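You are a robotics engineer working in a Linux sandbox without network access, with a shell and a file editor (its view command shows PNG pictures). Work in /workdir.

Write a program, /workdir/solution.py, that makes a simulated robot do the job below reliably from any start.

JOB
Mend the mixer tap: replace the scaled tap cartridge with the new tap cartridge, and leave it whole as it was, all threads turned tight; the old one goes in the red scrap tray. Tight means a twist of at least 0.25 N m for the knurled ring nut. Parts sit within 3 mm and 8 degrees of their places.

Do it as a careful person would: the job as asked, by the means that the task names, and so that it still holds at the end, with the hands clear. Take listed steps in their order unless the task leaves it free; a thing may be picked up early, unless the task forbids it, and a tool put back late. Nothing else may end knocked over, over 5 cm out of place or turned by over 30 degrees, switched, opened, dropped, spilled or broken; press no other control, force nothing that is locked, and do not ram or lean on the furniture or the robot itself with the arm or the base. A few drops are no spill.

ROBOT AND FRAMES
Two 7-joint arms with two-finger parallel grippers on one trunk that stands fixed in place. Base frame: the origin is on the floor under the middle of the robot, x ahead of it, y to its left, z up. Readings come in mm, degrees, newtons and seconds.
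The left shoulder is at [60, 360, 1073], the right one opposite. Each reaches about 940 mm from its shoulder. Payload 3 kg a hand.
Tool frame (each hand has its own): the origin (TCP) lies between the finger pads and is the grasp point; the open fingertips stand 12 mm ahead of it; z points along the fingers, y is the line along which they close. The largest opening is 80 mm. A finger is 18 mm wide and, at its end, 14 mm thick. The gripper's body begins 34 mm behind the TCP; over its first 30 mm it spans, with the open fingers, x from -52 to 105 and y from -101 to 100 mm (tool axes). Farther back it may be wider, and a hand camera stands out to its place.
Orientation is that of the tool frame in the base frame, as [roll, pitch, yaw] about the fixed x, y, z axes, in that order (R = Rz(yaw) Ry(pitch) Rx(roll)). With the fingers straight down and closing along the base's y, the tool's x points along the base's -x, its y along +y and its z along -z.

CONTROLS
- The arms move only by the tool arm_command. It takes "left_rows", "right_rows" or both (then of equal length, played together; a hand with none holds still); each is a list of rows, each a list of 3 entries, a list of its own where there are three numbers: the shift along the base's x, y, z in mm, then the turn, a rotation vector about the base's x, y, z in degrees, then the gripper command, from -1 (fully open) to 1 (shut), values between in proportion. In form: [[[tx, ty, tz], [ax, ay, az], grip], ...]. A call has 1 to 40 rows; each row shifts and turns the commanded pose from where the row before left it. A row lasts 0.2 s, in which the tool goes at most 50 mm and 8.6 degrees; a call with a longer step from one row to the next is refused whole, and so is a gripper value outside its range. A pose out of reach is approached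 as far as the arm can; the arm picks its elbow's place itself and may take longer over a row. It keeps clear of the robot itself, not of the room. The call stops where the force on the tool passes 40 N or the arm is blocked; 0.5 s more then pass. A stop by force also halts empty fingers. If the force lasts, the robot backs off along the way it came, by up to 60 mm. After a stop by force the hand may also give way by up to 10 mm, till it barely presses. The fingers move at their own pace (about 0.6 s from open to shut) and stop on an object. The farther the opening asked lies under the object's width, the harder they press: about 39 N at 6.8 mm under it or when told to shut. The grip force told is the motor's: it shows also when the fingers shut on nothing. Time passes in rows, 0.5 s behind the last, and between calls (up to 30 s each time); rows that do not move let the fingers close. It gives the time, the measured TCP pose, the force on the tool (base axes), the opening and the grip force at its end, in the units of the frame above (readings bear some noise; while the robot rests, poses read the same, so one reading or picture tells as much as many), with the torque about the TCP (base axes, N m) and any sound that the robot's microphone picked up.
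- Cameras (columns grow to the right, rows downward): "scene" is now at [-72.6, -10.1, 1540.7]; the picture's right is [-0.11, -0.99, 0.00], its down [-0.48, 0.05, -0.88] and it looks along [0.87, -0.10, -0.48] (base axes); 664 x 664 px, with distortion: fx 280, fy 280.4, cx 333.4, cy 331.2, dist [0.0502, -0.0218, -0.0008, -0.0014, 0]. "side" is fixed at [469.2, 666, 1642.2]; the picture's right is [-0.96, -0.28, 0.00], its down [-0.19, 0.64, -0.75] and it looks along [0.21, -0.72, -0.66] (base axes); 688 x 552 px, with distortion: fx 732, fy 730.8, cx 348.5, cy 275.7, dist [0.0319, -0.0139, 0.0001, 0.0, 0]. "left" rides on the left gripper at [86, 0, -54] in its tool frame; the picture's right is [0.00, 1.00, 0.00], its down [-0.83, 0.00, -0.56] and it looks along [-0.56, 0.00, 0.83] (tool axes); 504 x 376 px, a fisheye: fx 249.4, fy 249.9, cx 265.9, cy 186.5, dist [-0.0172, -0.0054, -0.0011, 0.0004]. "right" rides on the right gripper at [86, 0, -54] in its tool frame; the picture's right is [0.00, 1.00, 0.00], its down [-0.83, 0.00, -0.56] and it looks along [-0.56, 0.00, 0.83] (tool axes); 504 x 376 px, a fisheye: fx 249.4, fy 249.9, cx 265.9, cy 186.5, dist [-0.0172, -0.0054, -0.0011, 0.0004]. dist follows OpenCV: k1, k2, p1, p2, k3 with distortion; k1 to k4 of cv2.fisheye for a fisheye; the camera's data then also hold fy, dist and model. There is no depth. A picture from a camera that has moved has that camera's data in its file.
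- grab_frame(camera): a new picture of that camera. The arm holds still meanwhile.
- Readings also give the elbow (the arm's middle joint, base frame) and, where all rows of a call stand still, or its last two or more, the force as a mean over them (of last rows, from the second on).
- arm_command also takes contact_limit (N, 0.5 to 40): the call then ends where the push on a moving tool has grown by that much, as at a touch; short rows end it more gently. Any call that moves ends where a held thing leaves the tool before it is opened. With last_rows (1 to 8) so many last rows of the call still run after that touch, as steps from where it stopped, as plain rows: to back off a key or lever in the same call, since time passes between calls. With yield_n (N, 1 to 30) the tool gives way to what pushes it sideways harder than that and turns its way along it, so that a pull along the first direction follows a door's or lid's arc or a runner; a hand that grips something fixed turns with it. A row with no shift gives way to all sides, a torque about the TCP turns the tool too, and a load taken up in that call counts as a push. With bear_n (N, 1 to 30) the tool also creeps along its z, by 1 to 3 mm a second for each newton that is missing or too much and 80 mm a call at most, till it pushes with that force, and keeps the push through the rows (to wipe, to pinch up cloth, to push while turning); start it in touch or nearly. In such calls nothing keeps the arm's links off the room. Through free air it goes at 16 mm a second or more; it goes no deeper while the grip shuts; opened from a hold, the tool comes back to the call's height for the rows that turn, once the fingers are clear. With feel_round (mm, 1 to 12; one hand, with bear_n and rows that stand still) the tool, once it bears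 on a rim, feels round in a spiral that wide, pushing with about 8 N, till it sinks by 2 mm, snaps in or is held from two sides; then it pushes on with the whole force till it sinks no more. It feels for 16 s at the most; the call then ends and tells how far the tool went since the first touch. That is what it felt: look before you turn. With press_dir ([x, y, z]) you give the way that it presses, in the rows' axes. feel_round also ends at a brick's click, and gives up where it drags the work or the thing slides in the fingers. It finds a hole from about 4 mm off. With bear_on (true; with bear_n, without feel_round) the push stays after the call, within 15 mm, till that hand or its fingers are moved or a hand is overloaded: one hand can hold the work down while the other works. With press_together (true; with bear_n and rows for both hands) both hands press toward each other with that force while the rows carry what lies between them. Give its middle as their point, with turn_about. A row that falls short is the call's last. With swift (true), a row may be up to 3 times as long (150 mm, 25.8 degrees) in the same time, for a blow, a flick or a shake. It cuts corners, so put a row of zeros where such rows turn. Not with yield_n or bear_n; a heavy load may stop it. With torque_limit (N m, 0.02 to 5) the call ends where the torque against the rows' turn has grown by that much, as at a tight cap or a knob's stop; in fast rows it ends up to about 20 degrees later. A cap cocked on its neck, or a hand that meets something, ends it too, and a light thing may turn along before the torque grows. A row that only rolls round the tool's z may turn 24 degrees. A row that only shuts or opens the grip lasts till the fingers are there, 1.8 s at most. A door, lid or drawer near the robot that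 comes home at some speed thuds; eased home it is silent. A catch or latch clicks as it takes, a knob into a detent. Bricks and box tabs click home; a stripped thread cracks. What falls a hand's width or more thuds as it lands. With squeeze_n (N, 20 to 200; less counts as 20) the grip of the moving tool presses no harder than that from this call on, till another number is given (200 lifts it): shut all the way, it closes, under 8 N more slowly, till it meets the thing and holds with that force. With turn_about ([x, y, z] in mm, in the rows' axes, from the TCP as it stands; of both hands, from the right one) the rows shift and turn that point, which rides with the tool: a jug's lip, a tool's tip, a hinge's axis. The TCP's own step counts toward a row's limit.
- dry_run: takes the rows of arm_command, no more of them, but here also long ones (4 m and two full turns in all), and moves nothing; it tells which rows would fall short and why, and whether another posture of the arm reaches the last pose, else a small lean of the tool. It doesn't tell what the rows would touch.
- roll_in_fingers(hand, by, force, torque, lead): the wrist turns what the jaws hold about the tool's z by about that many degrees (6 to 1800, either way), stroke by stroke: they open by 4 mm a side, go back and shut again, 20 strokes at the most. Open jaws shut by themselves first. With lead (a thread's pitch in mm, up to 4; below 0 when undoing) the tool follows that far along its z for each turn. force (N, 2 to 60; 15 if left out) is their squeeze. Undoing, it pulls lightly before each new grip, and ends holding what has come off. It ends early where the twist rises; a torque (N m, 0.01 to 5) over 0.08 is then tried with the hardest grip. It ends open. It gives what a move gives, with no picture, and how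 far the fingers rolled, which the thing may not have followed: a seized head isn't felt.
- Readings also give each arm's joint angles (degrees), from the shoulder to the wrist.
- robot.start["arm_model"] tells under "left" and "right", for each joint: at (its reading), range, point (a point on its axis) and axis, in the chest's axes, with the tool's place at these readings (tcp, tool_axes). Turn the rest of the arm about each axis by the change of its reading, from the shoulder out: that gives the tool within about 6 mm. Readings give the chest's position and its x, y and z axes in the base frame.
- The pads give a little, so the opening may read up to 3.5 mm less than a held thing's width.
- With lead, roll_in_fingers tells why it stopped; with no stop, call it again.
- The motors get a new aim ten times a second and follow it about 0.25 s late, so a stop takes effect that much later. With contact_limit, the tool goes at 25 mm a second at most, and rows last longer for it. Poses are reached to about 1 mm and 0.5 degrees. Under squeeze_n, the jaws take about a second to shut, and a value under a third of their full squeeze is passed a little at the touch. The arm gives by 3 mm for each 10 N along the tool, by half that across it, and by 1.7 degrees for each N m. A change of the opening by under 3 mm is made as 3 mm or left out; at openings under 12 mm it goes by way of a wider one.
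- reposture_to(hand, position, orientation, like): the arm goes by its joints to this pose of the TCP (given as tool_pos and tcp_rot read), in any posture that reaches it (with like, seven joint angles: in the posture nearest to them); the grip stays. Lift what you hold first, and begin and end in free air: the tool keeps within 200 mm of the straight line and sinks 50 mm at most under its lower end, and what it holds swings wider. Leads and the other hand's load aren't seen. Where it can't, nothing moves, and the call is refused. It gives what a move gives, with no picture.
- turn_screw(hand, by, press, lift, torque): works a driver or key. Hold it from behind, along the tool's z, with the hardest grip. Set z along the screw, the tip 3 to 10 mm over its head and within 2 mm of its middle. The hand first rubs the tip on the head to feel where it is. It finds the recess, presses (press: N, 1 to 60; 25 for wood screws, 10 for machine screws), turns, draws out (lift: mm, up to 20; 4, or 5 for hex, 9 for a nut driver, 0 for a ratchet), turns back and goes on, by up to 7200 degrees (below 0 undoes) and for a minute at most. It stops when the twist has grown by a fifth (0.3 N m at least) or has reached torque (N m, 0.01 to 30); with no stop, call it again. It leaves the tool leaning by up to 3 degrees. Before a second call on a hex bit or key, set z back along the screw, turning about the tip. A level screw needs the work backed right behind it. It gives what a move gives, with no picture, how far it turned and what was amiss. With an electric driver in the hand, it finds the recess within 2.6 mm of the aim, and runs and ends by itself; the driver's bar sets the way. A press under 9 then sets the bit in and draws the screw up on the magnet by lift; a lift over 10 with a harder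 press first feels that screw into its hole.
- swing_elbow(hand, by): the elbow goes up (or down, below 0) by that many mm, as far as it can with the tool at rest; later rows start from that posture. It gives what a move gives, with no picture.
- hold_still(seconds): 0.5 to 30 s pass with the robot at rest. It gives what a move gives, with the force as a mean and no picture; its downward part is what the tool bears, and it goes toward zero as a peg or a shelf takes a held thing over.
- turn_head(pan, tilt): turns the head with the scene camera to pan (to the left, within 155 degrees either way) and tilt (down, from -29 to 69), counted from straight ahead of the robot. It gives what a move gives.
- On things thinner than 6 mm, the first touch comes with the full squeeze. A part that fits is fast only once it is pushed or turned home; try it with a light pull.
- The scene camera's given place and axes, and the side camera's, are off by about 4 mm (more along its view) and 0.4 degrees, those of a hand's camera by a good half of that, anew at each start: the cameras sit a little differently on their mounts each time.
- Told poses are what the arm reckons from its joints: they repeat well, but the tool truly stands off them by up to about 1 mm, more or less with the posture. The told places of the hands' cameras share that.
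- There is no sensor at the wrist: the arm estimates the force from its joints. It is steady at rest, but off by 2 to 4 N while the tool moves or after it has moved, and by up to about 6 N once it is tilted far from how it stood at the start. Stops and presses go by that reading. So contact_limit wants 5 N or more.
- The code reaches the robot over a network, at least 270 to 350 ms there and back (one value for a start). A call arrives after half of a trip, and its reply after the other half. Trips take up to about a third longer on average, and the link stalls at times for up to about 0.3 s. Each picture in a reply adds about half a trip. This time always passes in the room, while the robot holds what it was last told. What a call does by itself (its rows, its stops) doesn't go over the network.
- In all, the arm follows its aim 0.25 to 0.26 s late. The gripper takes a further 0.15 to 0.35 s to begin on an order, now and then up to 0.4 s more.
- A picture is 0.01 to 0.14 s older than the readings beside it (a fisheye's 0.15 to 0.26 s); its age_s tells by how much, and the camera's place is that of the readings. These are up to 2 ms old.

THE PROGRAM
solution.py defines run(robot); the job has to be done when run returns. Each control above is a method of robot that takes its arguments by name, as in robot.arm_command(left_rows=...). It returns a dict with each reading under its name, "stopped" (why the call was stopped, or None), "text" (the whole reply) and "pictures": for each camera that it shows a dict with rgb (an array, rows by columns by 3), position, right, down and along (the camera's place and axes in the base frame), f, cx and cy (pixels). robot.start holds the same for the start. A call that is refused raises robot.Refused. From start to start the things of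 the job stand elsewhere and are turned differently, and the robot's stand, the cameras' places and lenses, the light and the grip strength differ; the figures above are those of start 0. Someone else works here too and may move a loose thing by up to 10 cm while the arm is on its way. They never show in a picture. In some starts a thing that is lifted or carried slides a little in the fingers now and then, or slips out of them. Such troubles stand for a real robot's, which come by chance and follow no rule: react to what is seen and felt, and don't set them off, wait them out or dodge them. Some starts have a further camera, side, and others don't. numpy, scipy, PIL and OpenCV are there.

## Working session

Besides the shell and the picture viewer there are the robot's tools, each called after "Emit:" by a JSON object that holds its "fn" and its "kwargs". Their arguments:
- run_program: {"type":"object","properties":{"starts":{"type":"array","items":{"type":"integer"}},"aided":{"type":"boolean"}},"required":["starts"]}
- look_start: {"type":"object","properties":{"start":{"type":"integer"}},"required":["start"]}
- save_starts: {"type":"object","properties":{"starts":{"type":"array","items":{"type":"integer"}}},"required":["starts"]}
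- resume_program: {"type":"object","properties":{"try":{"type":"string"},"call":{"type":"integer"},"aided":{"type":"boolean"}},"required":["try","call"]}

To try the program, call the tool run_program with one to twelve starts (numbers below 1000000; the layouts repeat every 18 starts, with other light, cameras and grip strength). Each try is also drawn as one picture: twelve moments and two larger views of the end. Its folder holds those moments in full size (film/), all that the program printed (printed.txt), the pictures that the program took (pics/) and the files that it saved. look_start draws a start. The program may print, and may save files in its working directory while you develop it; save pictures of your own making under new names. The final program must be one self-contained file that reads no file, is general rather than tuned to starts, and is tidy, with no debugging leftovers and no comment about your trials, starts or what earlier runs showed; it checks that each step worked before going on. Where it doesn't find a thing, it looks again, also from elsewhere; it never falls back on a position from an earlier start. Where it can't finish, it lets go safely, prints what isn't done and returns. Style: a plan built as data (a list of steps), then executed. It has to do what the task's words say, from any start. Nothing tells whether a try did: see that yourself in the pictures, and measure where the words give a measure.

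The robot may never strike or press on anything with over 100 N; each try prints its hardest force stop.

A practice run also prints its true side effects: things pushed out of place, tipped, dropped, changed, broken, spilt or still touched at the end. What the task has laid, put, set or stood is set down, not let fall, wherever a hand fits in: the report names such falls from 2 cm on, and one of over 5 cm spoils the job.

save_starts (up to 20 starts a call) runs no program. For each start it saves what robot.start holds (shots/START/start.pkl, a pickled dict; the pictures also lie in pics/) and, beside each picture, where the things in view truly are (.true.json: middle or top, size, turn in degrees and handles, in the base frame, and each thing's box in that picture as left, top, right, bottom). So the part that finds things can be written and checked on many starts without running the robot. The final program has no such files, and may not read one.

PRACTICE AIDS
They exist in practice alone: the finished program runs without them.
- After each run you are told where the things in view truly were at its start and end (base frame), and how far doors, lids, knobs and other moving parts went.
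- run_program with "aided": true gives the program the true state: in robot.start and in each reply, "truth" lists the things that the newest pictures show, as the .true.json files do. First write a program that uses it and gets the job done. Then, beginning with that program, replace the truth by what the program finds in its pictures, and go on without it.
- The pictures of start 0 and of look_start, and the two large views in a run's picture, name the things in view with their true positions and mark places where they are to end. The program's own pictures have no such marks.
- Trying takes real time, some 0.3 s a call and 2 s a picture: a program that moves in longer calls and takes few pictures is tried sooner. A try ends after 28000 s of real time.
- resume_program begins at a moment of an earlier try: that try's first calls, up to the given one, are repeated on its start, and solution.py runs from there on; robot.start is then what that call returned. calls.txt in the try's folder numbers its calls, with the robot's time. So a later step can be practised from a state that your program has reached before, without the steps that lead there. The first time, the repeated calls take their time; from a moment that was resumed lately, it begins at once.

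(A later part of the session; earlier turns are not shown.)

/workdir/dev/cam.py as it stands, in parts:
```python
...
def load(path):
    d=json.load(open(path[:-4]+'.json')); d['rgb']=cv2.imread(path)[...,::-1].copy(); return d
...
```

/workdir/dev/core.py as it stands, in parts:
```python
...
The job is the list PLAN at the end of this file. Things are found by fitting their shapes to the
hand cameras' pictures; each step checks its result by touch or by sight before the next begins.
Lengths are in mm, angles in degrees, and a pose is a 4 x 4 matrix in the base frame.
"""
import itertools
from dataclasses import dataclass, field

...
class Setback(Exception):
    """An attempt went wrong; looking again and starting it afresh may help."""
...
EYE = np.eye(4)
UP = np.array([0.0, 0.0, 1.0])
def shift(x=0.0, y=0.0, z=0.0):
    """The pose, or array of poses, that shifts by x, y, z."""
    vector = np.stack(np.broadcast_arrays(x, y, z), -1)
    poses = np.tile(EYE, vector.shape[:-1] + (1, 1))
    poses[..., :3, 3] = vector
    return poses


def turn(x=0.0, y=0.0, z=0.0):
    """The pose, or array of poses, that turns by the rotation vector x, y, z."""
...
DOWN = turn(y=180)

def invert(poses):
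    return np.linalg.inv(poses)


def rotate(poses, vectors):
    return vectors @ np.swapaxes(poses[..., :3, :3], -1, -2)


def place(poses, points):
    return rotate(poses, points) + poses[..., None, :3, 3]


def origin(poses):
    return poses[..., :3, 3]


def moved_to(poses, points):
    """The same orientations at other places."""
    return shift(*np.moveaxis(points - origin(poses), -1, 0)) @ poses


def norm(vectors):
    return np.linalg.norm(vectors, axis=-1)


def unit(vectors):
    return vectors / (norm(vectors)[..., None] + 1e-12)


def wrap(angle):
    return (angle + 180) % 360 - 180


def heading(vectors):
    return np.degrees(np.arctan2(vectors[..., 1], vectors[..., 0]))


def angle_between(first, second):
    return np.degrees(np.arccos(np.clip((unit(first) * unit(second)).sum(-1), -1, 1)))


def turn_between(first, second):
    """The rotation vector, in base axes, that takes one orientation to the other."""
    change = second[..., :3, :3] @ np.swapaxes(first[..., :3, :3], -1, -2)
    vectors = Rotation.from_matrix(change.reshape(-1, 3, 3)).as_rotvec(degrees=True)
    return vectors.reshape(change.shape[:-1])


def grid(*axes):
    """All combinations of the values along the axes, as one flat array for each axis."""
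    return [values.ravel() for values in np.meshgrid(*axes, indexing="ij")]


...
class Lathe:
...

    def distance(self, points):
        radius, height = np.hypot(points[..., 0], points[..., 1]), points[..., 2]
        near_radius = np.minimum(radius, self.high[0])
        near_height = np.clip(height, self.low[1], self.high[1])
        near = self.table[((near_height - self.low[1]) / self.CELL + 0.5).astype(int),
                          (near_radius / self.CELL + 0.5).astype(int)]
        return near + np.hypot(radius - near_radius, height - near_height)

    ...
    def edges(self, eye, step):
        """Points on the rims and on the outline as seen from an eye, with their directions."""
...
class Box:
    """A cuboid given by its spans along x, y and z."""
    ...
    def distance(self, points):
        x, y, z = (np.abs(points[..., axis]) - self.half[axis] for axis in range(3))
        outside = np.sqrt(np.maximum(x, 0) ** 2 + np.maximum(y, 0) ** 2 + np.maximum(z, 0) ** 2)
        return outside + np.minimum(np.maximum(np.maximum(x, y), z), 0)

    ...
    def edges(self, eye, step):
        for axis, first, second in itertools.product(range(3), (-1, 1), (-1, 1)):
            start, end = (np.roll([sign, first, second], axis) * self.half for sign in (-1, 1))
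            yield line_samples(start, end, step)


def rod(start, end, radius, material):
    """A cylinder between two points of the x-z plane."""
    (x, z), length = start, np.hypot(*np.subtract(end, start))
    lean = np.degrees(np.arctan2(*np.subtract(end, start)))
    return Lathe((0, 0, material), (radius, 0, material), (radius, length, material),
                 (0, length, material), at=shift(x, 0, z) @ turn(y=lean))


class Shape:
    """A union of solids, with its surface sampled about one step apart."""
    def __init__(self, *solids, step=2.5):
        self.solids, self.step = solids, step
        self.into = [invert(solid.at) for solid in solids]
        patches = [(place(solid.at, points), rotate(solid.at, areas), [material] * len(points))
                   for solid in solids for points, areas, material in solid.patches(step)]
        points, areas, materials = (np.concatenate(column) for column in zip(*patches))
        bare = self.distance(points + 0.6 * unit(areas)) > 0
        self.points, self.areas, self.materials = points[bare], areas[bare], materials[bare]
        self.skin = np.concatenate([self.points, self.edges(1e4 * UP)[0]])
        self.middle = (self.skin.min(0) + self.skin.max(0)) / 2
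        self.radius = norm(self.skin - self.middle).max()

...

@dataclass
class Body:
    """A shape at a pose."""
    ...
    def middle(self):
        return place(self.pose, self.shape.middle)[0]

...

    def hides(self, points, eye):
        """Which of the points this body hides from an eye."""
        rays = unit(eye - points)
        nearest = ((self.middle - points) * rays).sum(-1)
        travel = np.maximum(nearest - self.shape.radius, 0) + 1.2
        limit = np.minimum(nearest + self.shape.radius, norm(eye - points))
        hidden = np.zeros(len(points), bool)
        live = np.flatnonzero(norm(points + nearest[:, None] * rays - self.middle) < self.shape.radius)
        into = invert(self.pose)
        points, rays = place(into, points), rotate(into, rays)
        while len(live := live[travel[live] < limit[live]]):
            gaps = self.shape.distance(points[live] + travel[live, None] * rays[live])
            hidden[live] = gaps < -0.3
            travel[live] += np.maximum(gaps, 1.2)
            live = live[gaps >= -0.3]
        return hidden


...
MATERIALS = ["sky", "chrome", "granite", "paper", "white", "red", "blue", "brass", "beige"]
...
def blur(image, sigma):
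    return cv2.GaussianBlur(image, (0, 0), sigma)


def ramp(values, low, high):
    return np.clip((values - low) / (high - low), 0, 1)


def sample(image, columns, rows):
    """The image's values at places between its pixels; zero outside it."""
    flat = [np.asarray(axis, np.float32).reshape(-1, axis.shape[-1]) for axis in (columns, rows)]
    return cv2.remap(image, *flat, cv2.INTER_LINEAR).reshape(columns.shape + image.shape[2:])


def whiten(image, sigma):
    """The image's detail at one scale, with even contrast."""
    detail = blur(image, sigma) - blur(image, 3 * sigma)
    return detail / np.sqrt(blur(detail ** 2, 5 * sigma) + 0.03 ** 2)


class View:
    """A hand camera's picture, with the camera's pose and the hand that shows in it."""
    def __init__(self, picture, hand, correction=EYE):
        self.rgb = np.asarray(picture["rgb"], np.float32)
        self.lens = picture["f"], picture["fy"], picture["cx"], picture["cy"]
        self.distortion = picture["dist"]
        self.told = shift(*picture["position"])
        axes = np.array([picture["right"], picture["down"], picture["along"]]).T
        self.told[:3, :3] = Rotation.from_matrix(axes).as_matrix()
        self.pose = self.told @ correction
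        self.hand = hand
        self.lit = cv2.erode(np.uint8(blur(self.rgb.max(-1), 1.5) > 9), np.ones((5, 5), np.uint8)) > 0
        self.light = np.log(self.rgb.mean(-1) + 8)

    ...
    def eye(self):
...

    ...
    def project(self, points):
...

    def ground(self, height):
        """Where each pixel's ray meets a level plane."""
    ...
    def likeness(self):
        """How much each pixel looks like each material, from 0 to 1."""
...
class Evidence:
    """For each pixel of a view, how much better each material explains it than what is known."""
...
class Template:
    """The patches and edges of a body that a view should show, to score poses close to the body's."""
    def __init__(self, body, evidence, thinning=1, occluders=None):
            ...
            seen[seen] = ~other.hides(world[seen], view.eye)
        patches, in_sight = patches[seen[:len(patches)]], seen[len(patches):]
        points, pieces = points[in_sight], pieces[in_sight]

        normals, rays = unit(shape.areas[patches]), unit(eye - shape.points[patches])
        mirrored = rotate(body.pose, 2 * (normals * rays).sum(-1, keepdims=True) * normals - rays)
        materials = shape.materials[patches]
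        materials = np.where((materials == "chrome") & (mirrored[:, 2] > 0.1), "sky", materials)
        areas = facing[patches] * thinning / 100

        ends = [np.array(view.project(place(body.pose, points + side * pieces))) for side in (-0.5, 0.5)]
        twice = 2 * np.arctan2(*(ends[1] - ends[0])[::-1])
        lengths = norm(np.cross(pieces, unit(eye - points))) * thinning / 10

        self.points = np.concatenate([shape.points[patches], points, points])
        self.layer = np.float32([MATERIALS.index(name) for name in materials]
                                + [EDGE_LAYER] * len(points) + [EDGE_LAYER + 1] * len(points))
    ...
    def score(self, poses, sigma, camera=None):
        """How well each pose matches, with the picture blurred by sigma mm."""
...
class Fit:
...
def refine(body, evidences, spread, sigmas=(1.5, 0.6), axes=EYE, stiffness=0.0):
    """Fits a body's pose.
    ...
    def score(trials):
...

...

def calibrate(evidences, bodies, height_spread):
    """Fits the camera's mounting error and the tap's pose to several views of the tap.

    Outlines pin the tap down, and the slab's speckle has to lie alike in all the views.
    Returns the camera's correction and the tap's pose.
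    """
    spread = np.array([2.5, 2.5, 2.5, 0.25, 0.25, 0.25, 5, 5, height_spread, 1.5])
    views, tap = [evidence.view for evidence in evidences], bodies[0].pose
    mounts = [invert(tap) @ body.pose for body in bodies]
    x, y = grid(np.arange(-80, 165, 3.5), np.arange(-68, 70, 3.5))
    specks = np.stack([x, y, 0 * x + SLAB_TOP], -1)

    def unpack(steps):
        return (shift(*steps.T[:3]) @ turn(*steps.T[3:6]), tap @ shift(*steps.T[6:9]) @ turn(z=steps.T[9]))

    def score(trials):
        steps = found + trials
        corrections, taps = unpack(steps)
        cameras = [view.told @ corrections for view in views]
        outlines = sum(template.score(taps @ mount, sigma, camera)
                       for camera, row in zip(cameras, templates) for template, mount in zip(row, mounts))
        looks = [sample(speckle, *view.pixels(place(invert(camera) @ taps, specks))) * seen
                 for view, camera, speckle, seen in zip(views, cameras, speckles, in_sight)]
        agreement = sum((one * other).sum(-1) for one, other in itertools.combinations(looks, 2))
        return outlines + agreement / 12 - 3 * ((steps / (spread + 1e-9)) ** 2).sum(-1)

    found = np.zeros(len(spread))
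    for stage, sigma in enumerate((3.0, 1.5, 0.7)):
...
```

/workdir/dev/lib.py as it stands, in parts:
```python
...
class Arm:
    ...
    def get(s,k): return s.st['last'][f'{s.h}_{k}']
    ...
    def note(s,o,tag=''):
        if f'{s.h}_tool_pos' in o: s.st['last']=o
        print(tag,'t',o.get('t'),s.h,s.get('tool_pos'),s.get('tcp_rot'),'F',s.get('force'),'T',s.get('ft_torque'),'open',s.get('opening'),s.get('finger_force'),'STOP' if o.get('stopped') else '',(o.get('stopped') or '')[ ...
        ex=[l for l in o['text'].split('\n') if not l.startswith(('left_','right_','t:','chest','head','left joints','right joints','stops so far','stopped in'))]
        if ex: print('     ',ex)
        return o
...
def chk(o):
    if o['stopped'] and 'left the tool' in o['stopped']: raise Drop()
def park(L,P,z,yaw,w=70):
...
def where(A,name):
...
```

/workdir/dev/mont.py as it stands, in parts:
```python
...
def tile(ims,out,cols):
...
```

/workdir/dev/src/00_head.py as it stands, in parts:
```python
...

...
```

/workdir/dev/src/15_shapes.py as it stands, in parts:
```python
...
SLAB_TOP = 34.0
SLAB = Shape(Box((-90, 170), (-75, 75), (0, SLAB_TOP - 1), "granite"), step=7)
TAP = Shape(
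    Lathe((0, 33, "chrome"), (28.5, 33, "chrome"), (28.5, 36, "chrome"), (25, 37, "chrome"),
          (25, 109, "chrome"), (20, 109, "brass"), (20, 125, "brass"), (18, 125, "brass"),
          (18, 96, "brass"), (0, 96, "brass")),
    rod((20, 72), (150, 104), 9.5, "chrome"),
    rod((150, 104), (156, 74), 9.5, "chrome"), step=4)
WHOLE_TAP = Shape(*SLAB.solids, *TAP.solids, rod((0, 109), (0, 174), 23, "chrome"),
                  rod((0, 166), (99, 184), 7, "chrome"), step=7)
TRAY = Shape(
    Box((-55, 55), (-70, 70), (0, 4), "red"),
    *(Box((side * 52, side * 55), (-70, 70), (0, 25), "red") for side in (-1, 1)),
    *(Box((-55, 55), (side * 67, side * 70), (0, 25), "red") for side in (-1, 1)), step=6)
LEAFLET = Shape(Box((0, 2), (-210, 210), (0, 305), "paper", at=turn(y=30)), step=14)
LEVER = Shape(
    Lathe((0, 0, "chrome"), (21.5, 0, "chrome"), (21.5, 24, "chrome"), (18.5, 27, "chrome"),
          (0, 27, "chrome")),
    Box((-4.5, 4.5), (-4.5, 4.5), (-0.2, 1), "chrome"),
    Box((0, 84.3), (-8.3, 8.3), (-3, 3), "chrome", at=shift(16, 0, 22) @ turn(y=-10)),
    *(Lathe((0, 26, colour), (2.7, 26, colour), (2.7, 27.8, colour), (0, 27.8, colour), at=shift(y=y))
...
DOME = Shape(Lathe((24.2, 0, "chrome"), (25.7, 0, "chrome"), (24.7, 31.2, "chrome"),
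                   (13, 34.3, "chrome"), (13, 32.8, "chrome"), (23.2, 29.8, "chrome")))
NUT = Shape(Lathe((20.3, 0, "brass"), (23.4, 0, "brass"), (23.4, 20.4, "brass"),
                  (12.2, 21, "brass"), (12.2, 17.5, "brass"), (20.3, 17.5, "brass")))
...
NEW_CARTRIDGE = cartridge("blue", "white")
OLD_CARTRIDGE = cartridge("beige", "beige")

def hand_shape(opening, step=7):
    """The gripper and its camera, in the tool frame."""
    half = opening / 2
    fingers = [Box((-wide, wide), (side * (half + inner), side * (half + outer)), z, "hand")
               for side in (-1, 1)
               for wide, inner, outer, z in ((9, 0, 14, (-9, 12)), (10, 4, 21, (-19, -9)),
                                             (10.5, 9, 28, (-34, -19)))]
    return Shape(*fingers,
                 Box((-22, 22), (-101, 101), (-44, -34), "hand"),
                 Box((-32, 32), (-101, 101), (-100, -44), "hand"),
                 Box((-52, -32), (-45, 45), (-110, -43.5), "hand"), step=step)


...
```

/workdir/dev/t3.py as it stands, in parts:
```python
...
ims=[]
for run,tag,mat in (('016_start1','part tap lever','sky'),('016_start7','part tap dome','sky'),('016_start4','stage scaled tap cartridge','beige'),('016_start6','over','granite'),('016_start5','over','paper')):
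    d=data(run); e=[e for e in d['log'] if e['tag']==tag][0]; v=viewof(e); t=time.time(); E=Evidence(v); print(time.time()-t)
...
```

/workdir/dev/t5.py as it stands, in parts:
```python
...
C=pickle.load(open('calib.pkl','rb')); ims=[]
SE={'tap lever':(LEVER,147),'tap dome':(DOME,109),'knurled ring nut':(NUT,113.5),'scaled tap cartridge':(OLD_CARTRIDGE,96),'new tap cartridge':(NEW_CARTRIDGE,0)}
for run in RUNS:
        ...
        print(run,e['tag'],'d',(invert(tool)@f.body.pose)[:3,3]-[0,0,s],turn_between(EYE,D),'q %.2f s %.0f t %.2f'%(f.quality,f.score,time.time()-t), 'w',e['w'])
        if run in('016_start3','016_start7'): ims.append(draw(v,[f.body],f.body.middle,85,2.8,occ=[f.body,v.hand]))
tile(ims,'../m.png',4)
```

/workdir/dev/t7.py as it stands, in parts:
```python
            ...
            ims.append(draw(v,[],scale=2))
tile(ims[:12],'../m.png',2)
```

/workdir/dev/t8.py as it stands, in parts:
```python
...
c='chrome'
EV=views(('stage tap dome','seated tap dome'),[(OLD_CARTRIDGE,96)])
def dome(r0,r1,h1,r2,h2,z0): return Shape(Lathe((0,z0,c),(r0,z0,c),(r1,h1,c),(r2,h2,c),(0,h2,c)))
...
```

```bash
cd /workdir/dev; python - <<'E'
s=open('src/10_geometry.py').read()
s=s.replace('''def invert(poses):''','''def pose_from(position, axes):
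    """The pose with the given position and x, y and z axes."""
    pose = shift(*position)
    pose[:3, :3] = Rotation.from_matrix(np.transpose(axes)).as_matrix()
    return pose


def invert(poses):''')
s=s.replace('''def turn_between(first, second):''','''def swing(first, second):
    """The shortest rotation vector that takes one direction to the other."""
    return unit(np.cross(first, second) + [1e-6, 0, 0]) * angle_between(first, second)


def turn_between(first, second):''')
s=s.replace('''@dataclass
class Body:''','''@dataclass(eq=False)
class Body:''')
a=s.index('    def distance(self, points):\n        """Signed distances'); b=s.index('    def hides')
s=s[:a]+'''    def distance(self, points):
        return self.shape.distance(place(invert(self.pose), points))

'''+s[b:]
s=s.replace('''        self.skin = np''','''        sizes = norm(self.areas)
        shares = {name: sizes[self.materials == name].sum() / sizes.sum() for name in set(self.materials)}
        self.rarity = np.array([min(shares[name] ** -0.5, 6) for name in self.materials])
        self.skin = np''')
open('src/10_geometry.py','w').write(s)

s=open('src/20_vision.py').read()
s=s.replace('''        self.told = shift(*picture["position"])
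        axes = np.array([picture["right"], picture["down"], picture["along"]]).T
        self.told[:3, :3] = Rotation.from_matrix(axes).as_matrix()
''','''        self.told = pose_from(picture["position"], [picture[axis] for axis in ("right", "down", "along")])
''')
s=s.replace("areas = facing[patches] * thinning / 100","areas = (facing * shape.rarity)[patches] * thinning / 100")
s=s.replace("def calibrate(evidences, bodies, height_spread):","def calibrate(evidences, bodies):")
s=s.replace("5, 5, height_spread, 1.5])","5, 5, 1.5])")
s=s.replace("return (shift(*steps.T[:3]) @ turn(*steps.T[3:6]), tap @ shift(*steps.T[6:9]) @ turn(z=steps.T[9]))","return shift(*steps.T[:3]) @ turn(*steps.T[3:6]), tap @ shift(*steps.T[6:8]) @ turn(z=steps.T[8])")
s=s.replace("3 * ((steps / (spread + 1e-9)) ** 2).sum(-1)\n\n    found = np.zeros(len(spread))","3 * ((steps / spread) ** 2).sum(-1)\n\n    found = np.zeros(len(spread))")
open('src/20_vision.py','w').write(s)

s=open('src/15_shapes.py').read()
s=s.replace('''(20, 125, "brass"), (18, 125, "brass"),
          (18, 96, "brass"), (0, 96, "brass")),''','''(20, 125, "brass"), (18, 125, "chrome"),
          (18, 96, "chrome"), (0, 96, "chrome")),''')
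a=s.index('def hand_shape')
s=s[:a]+'''FINGERTIP = 12.0


@functools.cache
def hand_shape(opening):
    """The gripper with its camera and wrist, in the tool frame."""
    fingers = [Box((-wide, wide), (side * (opening / 2 + inner), side * (opening / 2 + outer)), z, "hand")
               for side in (-1, 1)
               for wide, inner, outer, z in ((9, 0, 14, (-9, FINGERTIP)), (10, 4, 21, (-19, -9)),
                                             (10.5, 9, 28, (-34, -19)))]
    return Shape(*fingers,
                 Box((-22, 22), (-101, 101), (-44, -34), "hand"),
                 Box((-32, 32), (-101, 101), (-100, -44), "hand"),
                 Box((-52, -32), (-45, 45), (-110, -43.5), "hand"), step=8)


CAMERA_AND_WRIST = Shape(
    Box((-20, 20), (-24, 24), (-32, 0), "hand", at=shift(86, 0, -54) @ turn(y=-34)),
    rod((90, -75), (35, -125), 10, "hand"),
    rod((0, -100), (0, -260), 55, "hand"), step=16)
'''
s=s.replace("The gripper with its camera and wrist, in the tool frame.","The gripper, in the tool frame.")
open('src/15_shapes.py','w').write(s)
s=open('src/00_head.py').read()
s=s.replace("import itertools\nfrom dataclasses import dataclass, field","import functools\nimport itertools\nfrom dataclasses import dataclass")
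open('src/00_head.py','w').write(s)
E
cat > src/25_things.py <<'E'


# ---------------------------------------------------------------------------------------------
# The things of the job
# ---------------------------------------------------------------------------------------------

LOST, GLIMPSED, LOOSE, HELD, ON_TAP = "lost", "glimpsed", "loose", "held", "on the tap"
UPRIGHT, LYING, OVERTURNED, UNSTEADY = range(4)


@dataclass(eq=False)
class Thing(Body):
    """Something on the worktop, and what is known of its whereabouts."""
    name: str
    colour: str                         # the material that gives it away in a picture
    rests: tuple = ((0, 0, 1),)         # which of its own directions may point up when it lies still
    keyed: bool = True                  # whether its spin about its own axis shows
    state: str = LOST

    def orientations(self):
        """The ways in which it may lie on a level surface."""
        for up in self.rests:
            for yaw in range(0, 360, 20) if self.keyed or abs(up[2]) < 0.9 else [0]:
                yield turn(z=yaw) @ turn(*swing(np.array(up), UP))


@dataclass(eq=False)
class Part(Thing):
    """A part of the tap. Heights count from its underside."""
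    seat: float = 0.0                   # height of its underside on the tap
    holds: tuple = ()                   # (height, width) of grips across it, the usual one first
    spin: float = -90.0                 # the hand's yaw in the usual grip
    leeway: float = 180.0               # how far from that the yaw may be
    crown: tuple = ()                   # (height, opening) at which fingertips press on its top
    length: float = 0.0                 # width of a grip along its axis
    rolls: bool = True                  # whether it lies alike on all of its sides
    settles: float = 30.0               # the tilt from which it still falls back upright

    def usual_grasp(self, offset=0.0):
        """The hand's pose in the part's frame, from straight above."""
        return shift(z=self.holds[0][0]) @ turn(z=self.spin + offset) @ DOWN

    def stance(self, poses):
        """How it would come to rest if let go at these poses."""
        up = poses[..., 2, :3]
        if self.rolls:
            up = np.stack([norm(up[..., :2]), 0 * up[..., 0], up[..., 2]], -1)
        stances = np.where(angle_between(up, UP) <= self.settles, UPRIGHT, UNSTEADY)
        for rest in self.rests[1:]:
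            stances[angle_between(up, np.array(rest)) <= 11] = LYING if rest[2] == 0 else OVERTURNED
        return stances


def things_of_the_job():
    ring = dict(rests=((0, 0, 1), (1, 0, 0), (0, 0, -1)), keyed=False)
    plug = dict(rests=((0, 0, 1), (1, 0, 0)), seat=96, holds=((50.5, 23.8), (20, 35)), crown=(70, 0),
                length=70, settles=10)
    things = [
        Thing(LEAFLET, EYE, "leaflet", "paper"),
        Thing(TRAY, EYE, "tray", "red"),
        Part(NEW_CARTRIDGE, EYE, "new cartridge", "blue", **plug),
        Part(OLD_CARTRIDGE, EYE, "scaled cartridge", "beige", **plug),
        Part(NUT, EYE, "ring nut", "brass", **ring, seat=113.5, crown=(21, 29), length=21,
             holds=((16.5, 47), (10, 47), (3, 47))),
        Part(DOME, EYE, "dome", "sky", **ring, seat=109, crown=(33.8, 30), length=34,
             holds=((25, 51.5), (16, 51.5), (8, 51.5))),
        Part(LEVER, EYE, "lever", "sky", seat=147, crown=(27, 0), length=27, holds=((19, 43), (7, 43)),
             rests=((0, 0, 1), (-0.13, 1, 0), (-0.13, -1, 0), (0.11, 0, -1)),
             spin=180, leeway=0, rolls=False, settles=38),
    ]
    return {thing.name: thing for thing in things}
E
cat > src/30_arm.py <<'E'


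# ---------------------------------------------------------------------------------------------
# The arms
# ---------------------------------------------------------------------------------------------

class Chain:
    """An arm's kinematics, from the model that the robot tells."""
    LEVERAGE = 200.0        # mm of error that count as much as a radian
    STRETCHED = 148.0       # the elbow's angle at full reach

    def __init__(self, start, side):
        model = start["arm_model"][side]
        chest = pose_from(start["chest position"], start["chest axes"])
        self.home = np.array(model["at"])
        self.low, self.high = np.transpose(model["range"])
        self.high[3] = self.STRETCHED
        self.points = place(chest, np.array(model["point"]))
        self.axes = unit(rotate(chest, np.array(model["axis"])))
        self.tool = chest @ pose_from(model["tcp"], model["tool_axes"])
        self.shoulder = self.points[0]
        self.roll_sign = np.sign(self.axes[6] @ self.tool[:3, 2])

    def forward(self, joints):
        """The tool's poses, and a point and the direction of each joint's axis."""
        frames, points, axes = np.tile(EYE, (len(joints), 1, 1)), [], []
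        for point, axis, angles in zip(self.points, self.axes, (joints - self.home).T):
            points.append(rotate(frames, point) + origin(frames))
            axes.append(rotate(frames, axis))
            frames = frames @ shift(*point) @ turn(*np.outer(axis, angles)) @ shift(*-point)
        return frames @ self.tool, np.stack(points, 1), np.stack(axes, 1)

    def solve(self, poses):
        """Easy joint angles for each pose, whether they reach it, and the points of the joints."""
        joints = np.tile(self.home, (len(poses), 1))
        bearings = heading(origin(poses) - self.shoulder) - heading(origin(self.tool) - self.shoulder)
        joints[:, 0] += self.axes[0, 2] * wrap(bearings)
        for left in range(18, 0, -1):
            tools, points, axes = self.forward(joints)
            errors = np.hstack([origin(poses) - origin(tools),
                                self.LEVERAGE * np.radians(turn_between(tools, poses))])
            columns = np.dstack([np.cross(axes, origin(tools)[:, None] - points), self.LEVERAGE * axes])
            rows = np.swapaxes(columns, 1, 2)
            ease = np.radians(joints * [-0.2, 0, -0.3, 0, -0.1, 0, 0])[..., None] * (left > 4)
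            steps = ease + columns @ np.linalg.solve(rows @ columns + 150 * np.eye(6),
                                                     errors[..., None] - rows @ ease)
            joints += np.clip(np.degrees(steps[..., 0]), -30, 30)
            joints[:, :6] = np.clip(joints[:, :6], self.low[:6], self.high[:6])
        joints[:, 6] = self.low[6] + (joints[:, 6] - self.low[6]) % 360
        return joints, norm(errors) < 3, points

    def strain(self, joints):
        """A cost that grows toward the ends of the joints' ranges."""
        room = np.minimum(joints - self.low, self.high - joints) * [1, 1, 1, 1, 0.7, 1, 0.6]
        return np.where(room.min(-1) < 10, np.inf, 15 * (ramp(room, 40, 10) ** 2).sum(-1))


class Arm:
    """One arm: its latest readings, its moves, its camera and what it holds."""

    def __init__(self, robot, side, readings):
        self.robot, self.side, self.readings = robot, side, readings
        self.chain = Chain(robot.start, side)
        self.grip = 1 - self.opening / 40
        self.correction = EYE
        self.load, self.grasp, self.width = None, EYE, 0.0
        self.first_view = self.view(robot.start)
        self.camera = origin(invert(self.pose) @ self.first_view.told)
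        self.rest = moved_to(self.pose, self.chain.shoulder * [1, 1, 0] + [330, 0, self.pose[2, 3]])

    @property
    def pose(self):
        pose = shift(*self.readings[self.side + "_tool_pos"])
        pose[:3, :3] = Rotation.from_euler("xyz", self.readings[self.side + "_tcp_rot"], True).as_matrix()
        return pose

    @property
    def opening(self):
        return self.readings[self.side + "_opening"]

    @property
    def joints(self):
        return np.array(self.readings[self.side + "_joint angles"])

    @property
    def twist(self):
        """The torque on the tool about the vertical."""
        return self.readings[self.side + "_ft_torque"][2]

    def view(self, reply=None):
        reply = reply or self.robot.grab_frame(camera=self.side)
        hand = Body(hand_shape(round(self.opening)), self.pose)
        return View(reply["pictures"][self.side], hand, self.correction)

    def skin(self, opening):
        """Points on the hand and its load, in the tool frame."""
        points = [hand_shape(round(opening)).skin, CAMERA_AND_WRIST.skin]
        if self.load:
            points.append(place(invert(self.grasp), self.load.shape.skin))
        return np.concatenate(points)

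    def play(self, steps, **options):
        """Plays rows of (shift, turn); returns whether a limit among the options ended them."""
        rows = [[step[:3], step[3:], float(self.grip)] for step in np.array(steps, float).tolist()]
        for first in range(0, len(rows), 40):
            reply = self.robot.arm_command(**{self.side + "_rows": rows[first:first + 40]}, **options)
            self.readings.update(reply)
            stopped = reply["stopped"] or ""
            if self.load:
                self.mind_load("left the tool" in stopped)
            if stopped and not options:
                raise Setback(f"the {self.side} arm was {stopped}")
            if stopped:
                return True
        return False

    def mind_load(self, left_the_tool):
        part = self.load
        part.pose = self.pose @ invert(self.grasp)
        if left_the_tool or abs(self.opening - self.width) > 4:
            self.readings.update(self.robot.hold_still(seconds=1.0))
            self.width = self.opening
            if self.opening < 4:
                self.load, part.state = None, LOST
            raise Setback(f"the {part.name} slipped")

    def follow(self, poses, pace, **options):
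        """Goes straight from pose to pose, by so many mm a row."""
        steps = []
        for start, goal in itertools.pairwise([self.pose, *poses]):
            step = np.concatenate([origin(goal) - origin(start), turn_between(start, goal)])
            count = max(1, int(np.ceil(max(norm(step[:3]) / pace, norm(step[3:]) / 8.3))))
            steps += [step / count] * count
        return self.play(steps, **options)

    def settle(self, goal, tolerance=0.5):
        """Closes the last gap to a pose."""
        for _ in range(3):
            if norm(origin(goal - self.pose)) < tolerance and norm(turn_between(self.pose, goal)) < 0.6:
                return
            self.follow([goal, goal], pace=8)
        if norm(origin(goal - self.pose)) > 3 or norm(turn_between(self.pose, goal)) > 3:
            raise Setback(f"the {self.side} arm fell short")

    def creep(self, goal, limit=7):
        """Goes slowly; returns whether it met something."""
        return self.follow([goal], pace=4, contact_limit=limit)

    def bear(self, force, yaws=(0,) * 6, **options):
        """Presses along the fingers, while turning by the yaws, one for each row."""
        self.play([[0, 0, 0, 0, 0, yaw] for yaw in yaws], bear_n=force, **options)

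    def roll(self, angle, pace=22, **options):
        """Turns about the tool's own axis; clockwise, as seen from the wrist."""
        count = int(abs(angle) / pace) + 1
        return self.play([[0, 0, 0, *self.pose[:3, 2] * angle / count]] * count, **options)

    def jaws(self, opening):
        grip = 1 - min(opening, 80) / 40
        if grip != self.grip:
            self.grip = grip
            self.play(np.zeros((1, 6)))

    def hold(self, part):
        """Takes note that the shut jaws hold a part, which they have centred."""
        in_hand = invert(self.pose) @ part.pose
        self.load, self.width, part.state = part, self.opening, HELD
        self.grasp = invert(in_hand)

    def release(self, state, clearance=14):
        part, self.load = self.load, None
        part.state = state
        self.jaws(self.opening + clearance)
E
cat > src/40_scene.py <<'E'


# ---------------------------------------------------------------------------------------------
# What is known of the worktop
# ---------------------------------------------------------------------------------------------

class Chart:
    """Values over the floor plan in front of the robot."""
    CELL, CORNER, SIZE = 2.0, np.array([-100.0, -1100.0]), (700, 1100)

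    def __init__(self, values):
        self.values = np.float32(values)

    @classmethod
    def cells(cls, points):
        return tuple(np.clip((points[..., axis] - cls.CORNER[axis]) / cls.CELL + 0.5, 0, size - 1).astype(int)
                     for axis, size in enumerate(cls.SIZE))

    @classmethod
    def places(cls, height, every=1):
        x, y = np.indices(cls.SIZE, np.float32)[:, ::every, ::every] * cls.CELL + cls.CORNER[:, None, None]
        return np.stack([x, y, 0 * x + height], -1)

    @classmethod
    def depth_in(cls, mask):
        """How far inside a region each place lies."""
        return Chart(cls.CELL * cv2.distanceTransform(np.uint8(mask), cv2.DIST_L2, 5))

    def at(self, points):
        return self.values[self.cells(points)]


class Relief(Chart):
    """The height of bodies on the worktop, widened by a margin."""

    def __init__(self, bodies, level, margin=0.0):
        heights = np.full(self.SIZE, level, np.float32)
        for body in bodies:
            points = place(body.pose, body.shape.skin)
            np.maximum.at(heights, self.cells(points), points[:, 2])
        heights = cv2.morphologyEx(heights, cv2.MORPH_CLOSE, np.ones((9, 9), np.uint8))
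        width = 2 * round(margin / self.CELL) + 1
        super().__init__(cv2.dilate(heights, cv2.getStructuringElement(cv2.MORPH_ELLIPSE, (width, width))))

    def lack(self, poses, points):
        """How far each pose has to rise for its points to be clear; negative where it may sink."""
        lacks = []
        for batch in np.array_split(np.float32(poses.reshape(-1, 4, 4)), poses.size // 3200 + 1):
            placed = place(batch, np.float32(points))
            lacks.append((self.at(placed) - placed[..., 2]).max(-1))
        return np.concatenate(lacks).reshape(poses.shape[:-2])


def peaks(values, size, count):
    """The indices of the highest local maxima."""
    found = np.argwhere((values == cv2.dilate(values, np.ones((size, size), np.uint8))) & (values > 0.1))
    return [tuple(index) for index in found[np.argsort(-values[tuple(found.T)])[:count]]]


def find_tap(views):
    """The best fit of the tap on its slab, whose height is not known yet."""
    evidences, guesses = [Evidence(view) for view in views], []
    offsets = shift(*grid(*[np.arange(-45, 46, 15)] * 2))
    for evidence in evidences:
        view, granite = evidence.view, evidence.layers[MATERIALS.index("granite")]
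        for pixel in peaks(blur(np.maximum(granite, 0), 14), 61, 2):
            ray = view.ground(view.eye[2] - 1)[pixel] - view.eye
            middles = shift(*(view.eye + np.geomspace(200, 700, 16)[:, None] * ray).T)
            for yaw in range(0, 360, 15):
                poses = (middles[:, None] @ offsets @ turn(z=yaw) @ shift(-40, 0, -SLAB_TOP)).reshape(-1, 4, 4)
                template = Template(Body(WHOLE_TAP, poses[len(poses) // 2]), evidence, thinning=7)
                scores = template.score(poses, 8)
                guesses.append((scores.max(), poses[scores.argmax()]))
    guesses.sort(key=lambda guess: -guess[0])
    fits = [refine(Body(WHOLE_TAP, pose), evidences, [15, 15, 25, 0, 0, 8, 0], (10, 4, 2))
            for _, pose in guesses[:6]]
    return max(fits, key=lambda fit: fit.score, default=None)


class Scene:
    """The worktop, the tap on it and the things of the job."""

    def __init__(self):
        self.things = things_of_the_job()
        self.tap = EYE
        self.wood = np.zeros(Chart.SIZE, np.float32)
        self.inland = Chart(self.wood)
        self.speckle = None

    @property
    def level(self):
        return self.tap[2, 3]

    def seat(self, part):
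        return self.tap @ shift(z=part.seat)

    def on_axis(self, body, within):
        return norm(body.middle[:2] - origin(self.tap)[:2]) < within + norm(body.shape.middle[:2])

    def move_tap(self, pose):
        self.tap = pose
        for part in self.things.values():
            if part.state == ON_TAP:
                part.pose = self.seat(part)

    def bodies(self, without=None, states=(GLIMPSED, LOOSE, ON_TAP)):
        things = [thing for thing in self.things.values() if thing.state in states and thing is not without]
        return [Body(SLAB, self.tap), Body(TAP, self.tap), *things]

    def relief(self, margin, without=None):
        return Relief(self.bodies(without), self.level, margin)

    def supports(self, thing):
        """The relief of what a thing may lie on."""
        tray = self.things["tray"]
        trays = [tray] if tray.state != LOST else []
        return Relief([Body(SLAB, self.tap), *trays] if isinstance(thing, Part) else [], self.level)

    def chart(self, view):
        """Adds the wood that a view shows to the worktop's outline."""
        places = Chart.places(self.level)
        seen = sample(np.float32(view.likeness()["wood"] * view.lit), *view.project(places))
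        self.wood = np.maximum(self.wood, seen * (angle_between(view.eye - places, UP) < 66))
        mask = cv2.morphologyEx(np.uint8(blur(self.wood, 2) > 0.4), cv2.MORPH_OPEN, np.ones((11, 11), np.uint8))
        mask[norm(places - origin(self.tap @ shift(40))) < 110] = 1
        labels = cv2.connectedComponents(mask)[1]
        hull = cv2.convexHull(cv2.findNonZero(np.uint8(labels == labels[Chart.cells(origin(self.tap))])))
        self.inland = Chart.depth_in(cv2.fillConvexPoly(np.zeros_like(mask), hull, 1))

    def learn_speckle(self, views):
        """Remembers the pattern on the slab, so that things lying on it stand out later."""
        rows, columns = np.indices((150, 260))
        points = place(self.tap, np.stack([columns - 90, rows - 75, 0 * rows + SLAB_TOP], -1))
        total, weight = np.zeros((2, *rows.shape), np.float32)
        for view in views:
            seen = sample(np.float32(view.lit), *view.project(points)) > 0.99
            for body in [view.hand, *self.bodies()[1:]]:
                seen[seen] = ~body.hides(points[seen], view.eye)
            seen = cv2.erode(np.uint8(seen), np.ones((5, 5), np.uint8))
            total += seen * whiten(sample(view.light, *view.project(points)), 1.5)
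            weight += seen
        self.speckle = np.dstack([total / np.maximum(weight, 1), np.float32(weight > 0)])

    def speckle_match(self, view):
        """For each pixel, how far it looks as the bare slab should; 1 where that is not known."""
        points = place(invert(self.tap), view.ground(self.level + SLAB_TOP))
        expected, known = np.moveaxis(sample(self.speckle, points[..., 0] + 90, points[..., 1] + 75), -1, 0)
        sigma = max(0.8, 1.5 * view.lens[0] / norm(view.eye - origin(self.tap @ shift(40, 0, SLAB_TOP))))
        expected, seen = whiten(expected, 0.6 * sigma), whiten(view.light, sigma)
        both, first, second = (blur(image, 2.5 * sigma) for image in (expected * seen, expected ** 2, seen ** 2))
        return np.maximum(ramp(both / np.sqrt(first * second + 0.05), 0.2, 0.55), 1 - known)

    def evidence(self, view, thing):
        """What a view says about a thing, given all the others."""
        known = self.bodies(thing, states=(GLIMPSED, LOOSE, ON_TAP, HELD))
        beyond = self.inland.at(view.ground(self.level)) < 4
        calibrated = self.speckle is not None and not np.allclose(view.pose, view.told)
        return Evidence(view, known, beyond, self.speckle_match(view) if calibrated else None)

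    def hot_spots(self, thing, evidences, count):
        """The places where the views show most of a thing's colour."""
        places = Chart.places(0, every=3)
        places[..., 2] = self.supports(thing).at(places) + min(thing.shape.middle[2], 25)
        layer, heat = MATERIALS.index(thing.colour), 0
        for evidence in evidences:
            near = ramp(norm(places - evidence.view.eye), 800, 450)
            heat += near * sample(np.maximum(evidence.layers[layer], 0), *evidence.view.project(places))
        heat = blur(np.float32(heat * (self.inland.at(places) > 12)), thing.shape.radius / 18)
        return [places[index] for index in peaks(heat, 13, count)]

    def match(self, thing, point, evidences, leaning=False):
        """The best fit of a thing that lies near a point: on the level, or else leaning on something."""
        shape, supports = thing.shape, self.supports(thing)
        step = (0.8 * shape.radius + 15) / 6
        offsets = shift(*grid(*[np.arange(-6, 7) * step] * 2)) @ shift(*point)
        orientations = thing.orientations()
        if leaning:
            orientations = turn(*Rotation.random(90 if thing.rolls else 450, 0).as_rotvec(degrees=True).T)
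        guesses = []
        for orientation in orientations:
            poses = offsets @ orientation @ shift(*-shape.middle)
            poses = shift(z=supports.lack(poses, shape.skin[::7])) @ poses
            body = Body(shape, poses[len(poses) // 2])
            scores = sum(Template(body, evidence, 5).score(poses, 0.6 * step) for evidence in evidences)
            guesses.append((scores.max(), poses[scores.argmax()]))
        guesses.sort(key=lambda guess: -guess[0])
        fits = []
        for _, pose in guesses[:8]:
            spread = [step, step, step, 18, 18, 18, 0] if leaning else freedom(thing, pose, step, 12)
            fits.append(refine(Body(shape, pose), evidences, spread, (0.5 * step, 0.2 * step, 0.08 * step)))
        return max(fits, key=lambda fit: fit.score)


def freedom(thing, pose, distance, angle):
    """The spread for refining a thing that stays on the surface that it lies on."""
    axial = abs(pose[2, 2]) > 0.99
    rolling = isinstance(thing, Part) and thing.rolls and thing.keyed and not axial
    return [distance, distance, 0, 0, 0, angle * (thing.keyed or not axial), 90 * rolling]
E
cat src/*.py > core.py; cat > util.py <<'E'
import pickle,glob,json,os,sys,time
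from core import *
from mont import tile
np.set_printoptions(precision=2,suppress=True,linewidth=170)
def poseof(p,R):
    T=np.eye(4);T[:3,:3]=R;T[:3,3]=p;return T
def data(run):
    return pickle.load(open(glob.glob(f'/workdir/runs/{run}*/data.pkl')[0],'rb'))
def draw(view,bodies,centre=None,half=60,scale=4,occ=None,gamma=.8,plain=False):
    h,w=view.rgb.shape[:2]
    if centre is None: l,t,r,b=0,0,w,h
    else:
        u,v=view.project(np.asarray(centre,float)); l,t=int(u)-half,int(v)-half; r,b=l+2*half,t+2*half
    M=np.array([[scale,0,-l*scale+(scale-1)/2],[0,scale,-t*scale+(scale-1)/2]],float)
    im=cv2.warpAffine(np.clip(255*(view.rgb[...,::-1]/255)**gamma,0,255).astype(np.uint8),M,(int((r-l)*scale),int((b-t)*scale)),flags=cv2.INTER_CUBIC)
    if plain: return im
    for B in bodies:
        p,_=B.shape.edges(place(invert(B.pose),view.eye)[0]); p=place(B.pose,p)
        ok=np.ones(len(p),bool)
        for O in (bodies if occ is None else occ): ok&=~O.hides(p,view.eye)
        if not ok.any(): continue
        u,v=view.project(p[ok])
        for x,y in zip(u,v): cv2.circle(im,(int(round((x*M[0,0]+M[0,2])*8)),int(round((y*M[1,1]+M[1,2])*8))),8 if scale>1.5 else 4,(0,255,0),-1,cv2.LINE_AA,3)
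    return im
def viewof(e,corr=EYE): return View(e['pic'],Body(hand_shape(round(e['w'])),poseof(e['p'],e['R'])),corr)
def tr(e,n): return next((t for t in e['truth'] if t['name']==n),None)
def heat(a,lim=3):
    a=np.clip(a/lim,-1,1); return np.uint8(np.dstack([np.maximum(-a,0)*.6,np.maximum(a,0),np.maximum(a,0)])*255)
RUNS=['016_start1','016_start3','016_start4','016_start5','016_start6','016_start7']
class Fake:
    def __init__(s,n): s.start=pickle.load(open(f'/workdir/shots/{n}/start.pkl','rb'))
def shot_truth(n):
    out={}
    for f in glob.glob(f'/workdir/shots/{n}/pics/*.true.json'):
        for t in json.load(open(f))['things']: out[t['name']]=t
    return out
SHOTS=sorted(int(x) for x in os.listdir('/workdir/shots') if x.isdigit())
E
cat > t9.py <<'E'
from util import *
ims=[]
for n in SHOTS:
    r=Fake(n); rd=dict(r.start); arms=[Arm(r,s,rd) for s in('left','right')]; T=shot_truth(n)
    views=[a.first_view for a in arms]; t=time.time(); f=find_tap(views); dt=time.time()-t
    d=T['tap dome']; tp=shift(*d['centre'][:2],910)@turn(z=d['yaw']+180); D=invert(tp)@f.body.pose
    s=Scene(); s.move_tap(f.body.pose); msg=''
    for k in('lever','dome'): s.things[k].state=ON_TAP
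    s.move_tap(f.body.pose)
    t=time.time()
    for v in views: s.chart(v)
    for name,tn in(('leaflet','tap leaflet'),('tray','tray'),('new cartridge','new tap cartridge')):
        th=s.things[name]; ev=[s.evidence(v,th) for v in views]
        fits=[s.match(th,p,ev) for p in s.hot_spots(th,ev,2)]
        if not fits: msg+=' | none'; continue
        b=max(fits,key=lambda f:f.score); th.pose=b.body.pose; th.state=GLIMPSED
        tt=T.get(tn); c=np.array(tt.get('centre') or tt.get('top')) if tt else None
        msg+=' | %s q%.2f %s'%(name[:4],b.quality,(th.middle-c)[:2].round() if tt else th.middle.round())
    print(n,'q %.2f'%f.quality,D[:3,3].round(1),round(heading(D[:3,0]),1),'%.1fs'%dt,msg,'%.1fs'%(time.time()-t),flush=True)
    im=cv2.resize(np.uint8(np.dstack([s.wood*255,(s.inland.values>0)*120,(s.relief(0).values>s.level+1)*255]))[::-1,::-1],None,fx=.33,fy=.33,interpolation=cv2.INTER_AREA)
    cv2.putText(im,str(n),(4,14),0,.5,(255,255,255)); ims.append(im)
tile(ims,'../m.png',6)
E
rm -f ../m.png; time python t9.py
```

```text
0 q 1.24 [  22.2  -83.2 -177.1] -1.4 3.0s  | leaf q0.23 [ 485. -114.  865.] | tray q0.40 [ 73. -36.] | new  q0.28 [69. 38.] 4.9s
1 q 1.20 [ 80.9 -18.7 -18.9] 177.4 3.0s  | leaf q0.53 [1014.  259. 1024.] | tray q1.06 [10. -8.] | new  q0.52 [ 9. -2.] 5.2s
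2 q 1.25 [ 181.2 -283.6 -303.2] 88.8 3.0s  | leaf q0.83 [726. 855. 739.] | none | none 2.9s
3 q 1.40 [ 109.2 -157.7 -176.6] 89.8 2.8s  | leaf q1.16 [1060.  237.  866.] | tray q0.36 [169.  14.] | new  q0.04 [  43. -101.] 5.9s
4 q 1.31 [ 130.5 -165.7 -369.2] -90.9 3.0s  | none | none | new  q-0.09 [60. 56.] 2.1s
5 q 1.22 [ 17.8 -15.3 -22.2] 0.5 2.9s  | leaf q0.75 [ 883.  -41. 1020.] | tray q1.07 [11. -2.] | new  q0.22 [15.  3.] 5.0s
6 q 1.08 [  83.6 -126.3 -238.9] -179.4 3.2s  | none | none | none 0.8s
7 q 1.05 [ 115.5  -52.1 -120.7] -170.8 3.1s  | leaf q0.88 [1119.  221.  922.] | tray q0.63 [ 80. -36.] | new  q0.44 [45. 27.] 6.5s
8 q 1.25 [80.1 -6.5 -1.8] 178.9 3.1s  | leaf q0.58 [ 961.  196. 1041.] | tray q1.26 [ 4. -4.] | new  q0.76 [ 2. -2.] 7.9s
9 q 1.13 [  87.3 -109.6 -215.3] -178.8 2.9s  | none | tray q0.39 [124. -83.] | new  q0.32 [104.  46.] 3.9s
10 q 1.40 [-0.3 -1.6 -3.4] -0.2 3.0s  | leaf q0.53 [ 920.  102. 1039.] | tray q1.22 [ 1. -1.] | new  q0.69 [-2. -4.] 6.2s
11 q 1.42 [ 0.9 -2.7 -7.5] -0.5 2.9s  | leaf q0.74 [ 876.  110. 1035.] | tray q1.31 [ 1. -4.] | new  q0.62 [-1. -0.] 5.0s
12 q 1.30 [ 78.6  -9.5 -13.4] -179.9 3.0s  | leaf q0.71 [ 847.   35. 1029.] | tray q1.16 [ 7. -8.] | new  q0.42 [ 6. -4.] 6.4s
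13 q 1.46 [ 2.  -7.1 -5.5] -0.9 3.0s  | leaf q0.50 [ 956.  224. 1037.] | tray q1.32 [ 6. -7.] | new  q0.80 [ 3. -2.] 6.1s
14 q 1.34 [-1.4 -0.8 -3.6] -0.7 2.9s  | leaf q0.79 [ 897.  -22. 1039.] | tray q1.14 [ 2. -1.] | new  q0.66 [1. 2.] 4.7s
15 q 1.23 [80.3  0.2 -0.8] -179.8 3.0s  | leaf q0.47 [ 959.  122. 1042.] | tray q1.32 [-1.  0.] | new  q0.75 [-2.  2.] 6.3s
16 q 1.43 [-0.1 -5.4 -8.9] -0.4 3.2s  | leaf q0.43 [1048.  311. 1034.] | tray q1.27 [ 5. -6.] | new  q0.78 [ 2. -3.] 4.9s
17 q 1.43 [-0.3 -1.  -3.7] -0.7 3.1s  | leaf q0.56 [ 970.  196. 1039.] | tray q1.30 [-1. -3.] | new  q0.60 [1. 1.] 5.1s
18 q 1.29 [ 91.8 -21.5 -31.2] 179.7 2.9s  | leaf q0.45 [ 984.   89. 1011.] | tray q1.04 [13. -2.] | new  q0.20 [16.  7.] 5.7s
19 q 1.25 [81.7 -8.1 -8.4] 179.4 2.7s  | leaf q0.50 [1000.  260. 1034.] | tray q1.22 [ 5. -4.] | new  q0.67 [3. 1.] 4.5s
20 q 1.03 [  61.6 -134.3 -217.7] -1.8 2.6s  | leaf q0.89 [667. 774. 825.] | tray q0.19 [91. 90.] | none 4.1s
21 q 1.31 [ 85.5 -16.1  -8.8] -173.4 2.8s  | leaf q0.64 [-11.   1.] | tray q1.23 [ 6. -2.] | new  q0.67 [3. 3.] 4.7s
22 q 1.39 [  0.2  -5.1 -10.2] -0.3 2.7s  | leaf q0.75 [-13.  -2.] | tray q1.28 [ 4. -4.] | new  q0.75 [ 3. -3.] 4.5s
23 q 1.29 [  74.7 -236.4 -339.5] 90.2 2.8s  | none | none | none 0.7s
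35 q 1.28 [  86.7 -168.7 -271.9] -89.6 2.7s  | leaf q0.51 [ 519. -260.  771.] | none | none 1.6s
38 q 1.07 [-109.8 -766.2 -392.9] -6.1 2.8s  | none | none | none 0.7s
56 q 1.16 [-1.3 -4.3 -9.3] 0.4 2.8s  | leaf q0.62 [ 592.  676. 1033.] | tray q1.15 [3. 2.] | new  q0.60 [0. 6.] 5.9s
100 q 1.18 [ 28.7 -32.4 -96.5] 1.6 2.8s  | leaf q0.58 [1013.  107.  946.] | tray q0.76 [ 43. -23.] | new  q0.09 [23. 55.] 6.1s
101 q 1.39 [-2.1 -2.1 -8.1] -0.2 2.8s  | leaf q0.75 [ 875.  108. 1034.] | tray q1.23 [ 1. -7.] | new  q0.64 [-2. -3.] 4.8s
808 q 1.12 [  40.2  -92.8 -180.7] 0.2 2.9s  | none | tray q0.24 [109. -24.] | none 2.2s
1002 q 1.39 [ 122.5 -254.9 -386.6] 88.2 2.9s  | none | none | none 0.7s
4242 q 1.39 [-2.  -2.5 -5.7] -0.4 3.0s  | leaf q0.93 [ 841.   35. 1037.] | tray q1.31 [ 4. -8.] | new  q0.71 [ 1. -6.] 4.9s
5003 q 1.28 [ 100.4 -290.8 -308.9] 90.8 3.1s  | none | none | none 0.7s
31337 q 1.20 [82.9 -8.8 -9.8] 179.9 3.1s  | leaf q0.38 [ 980.  200. 1033.] | tray q1.19 [ 4. -3.] | new  q-0.15 [-12.  42.] 5.8s
77777 q 1.36 [-1.  -3.1 -8.8] -0.2 2.9s  | leaf q0.55 [ 971.  195. 1034.] | tray q1.29 [ 1. -5.] | new  q0.49 [ 1. -1.] 5.3s
123456 q 1.43 [ 0.8 -3.2 -7.6] -1.0 3.2s  | leaf q0.86 [ 840.   37. 1035.] | tray q1.28 [ 1. -4.] | new  q0.73 [ 0. -4.] 5.1s
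654321 q 1.31 [  80.  -205.4 -198.3] 90.4 2.9s  | leaf q0.93 [1094.  203.  844.] | none | new  q0.29 [109.  85.] 4.3s
999998 q 1.21 [  36.5 -101.1 -201.5] -0.3 2.8s  | leaf q0.37 [ 493. -288.  841.] | none | none 1.7s
real	4m37.074s
user	4m40.146s
sys	0m5.539s
```

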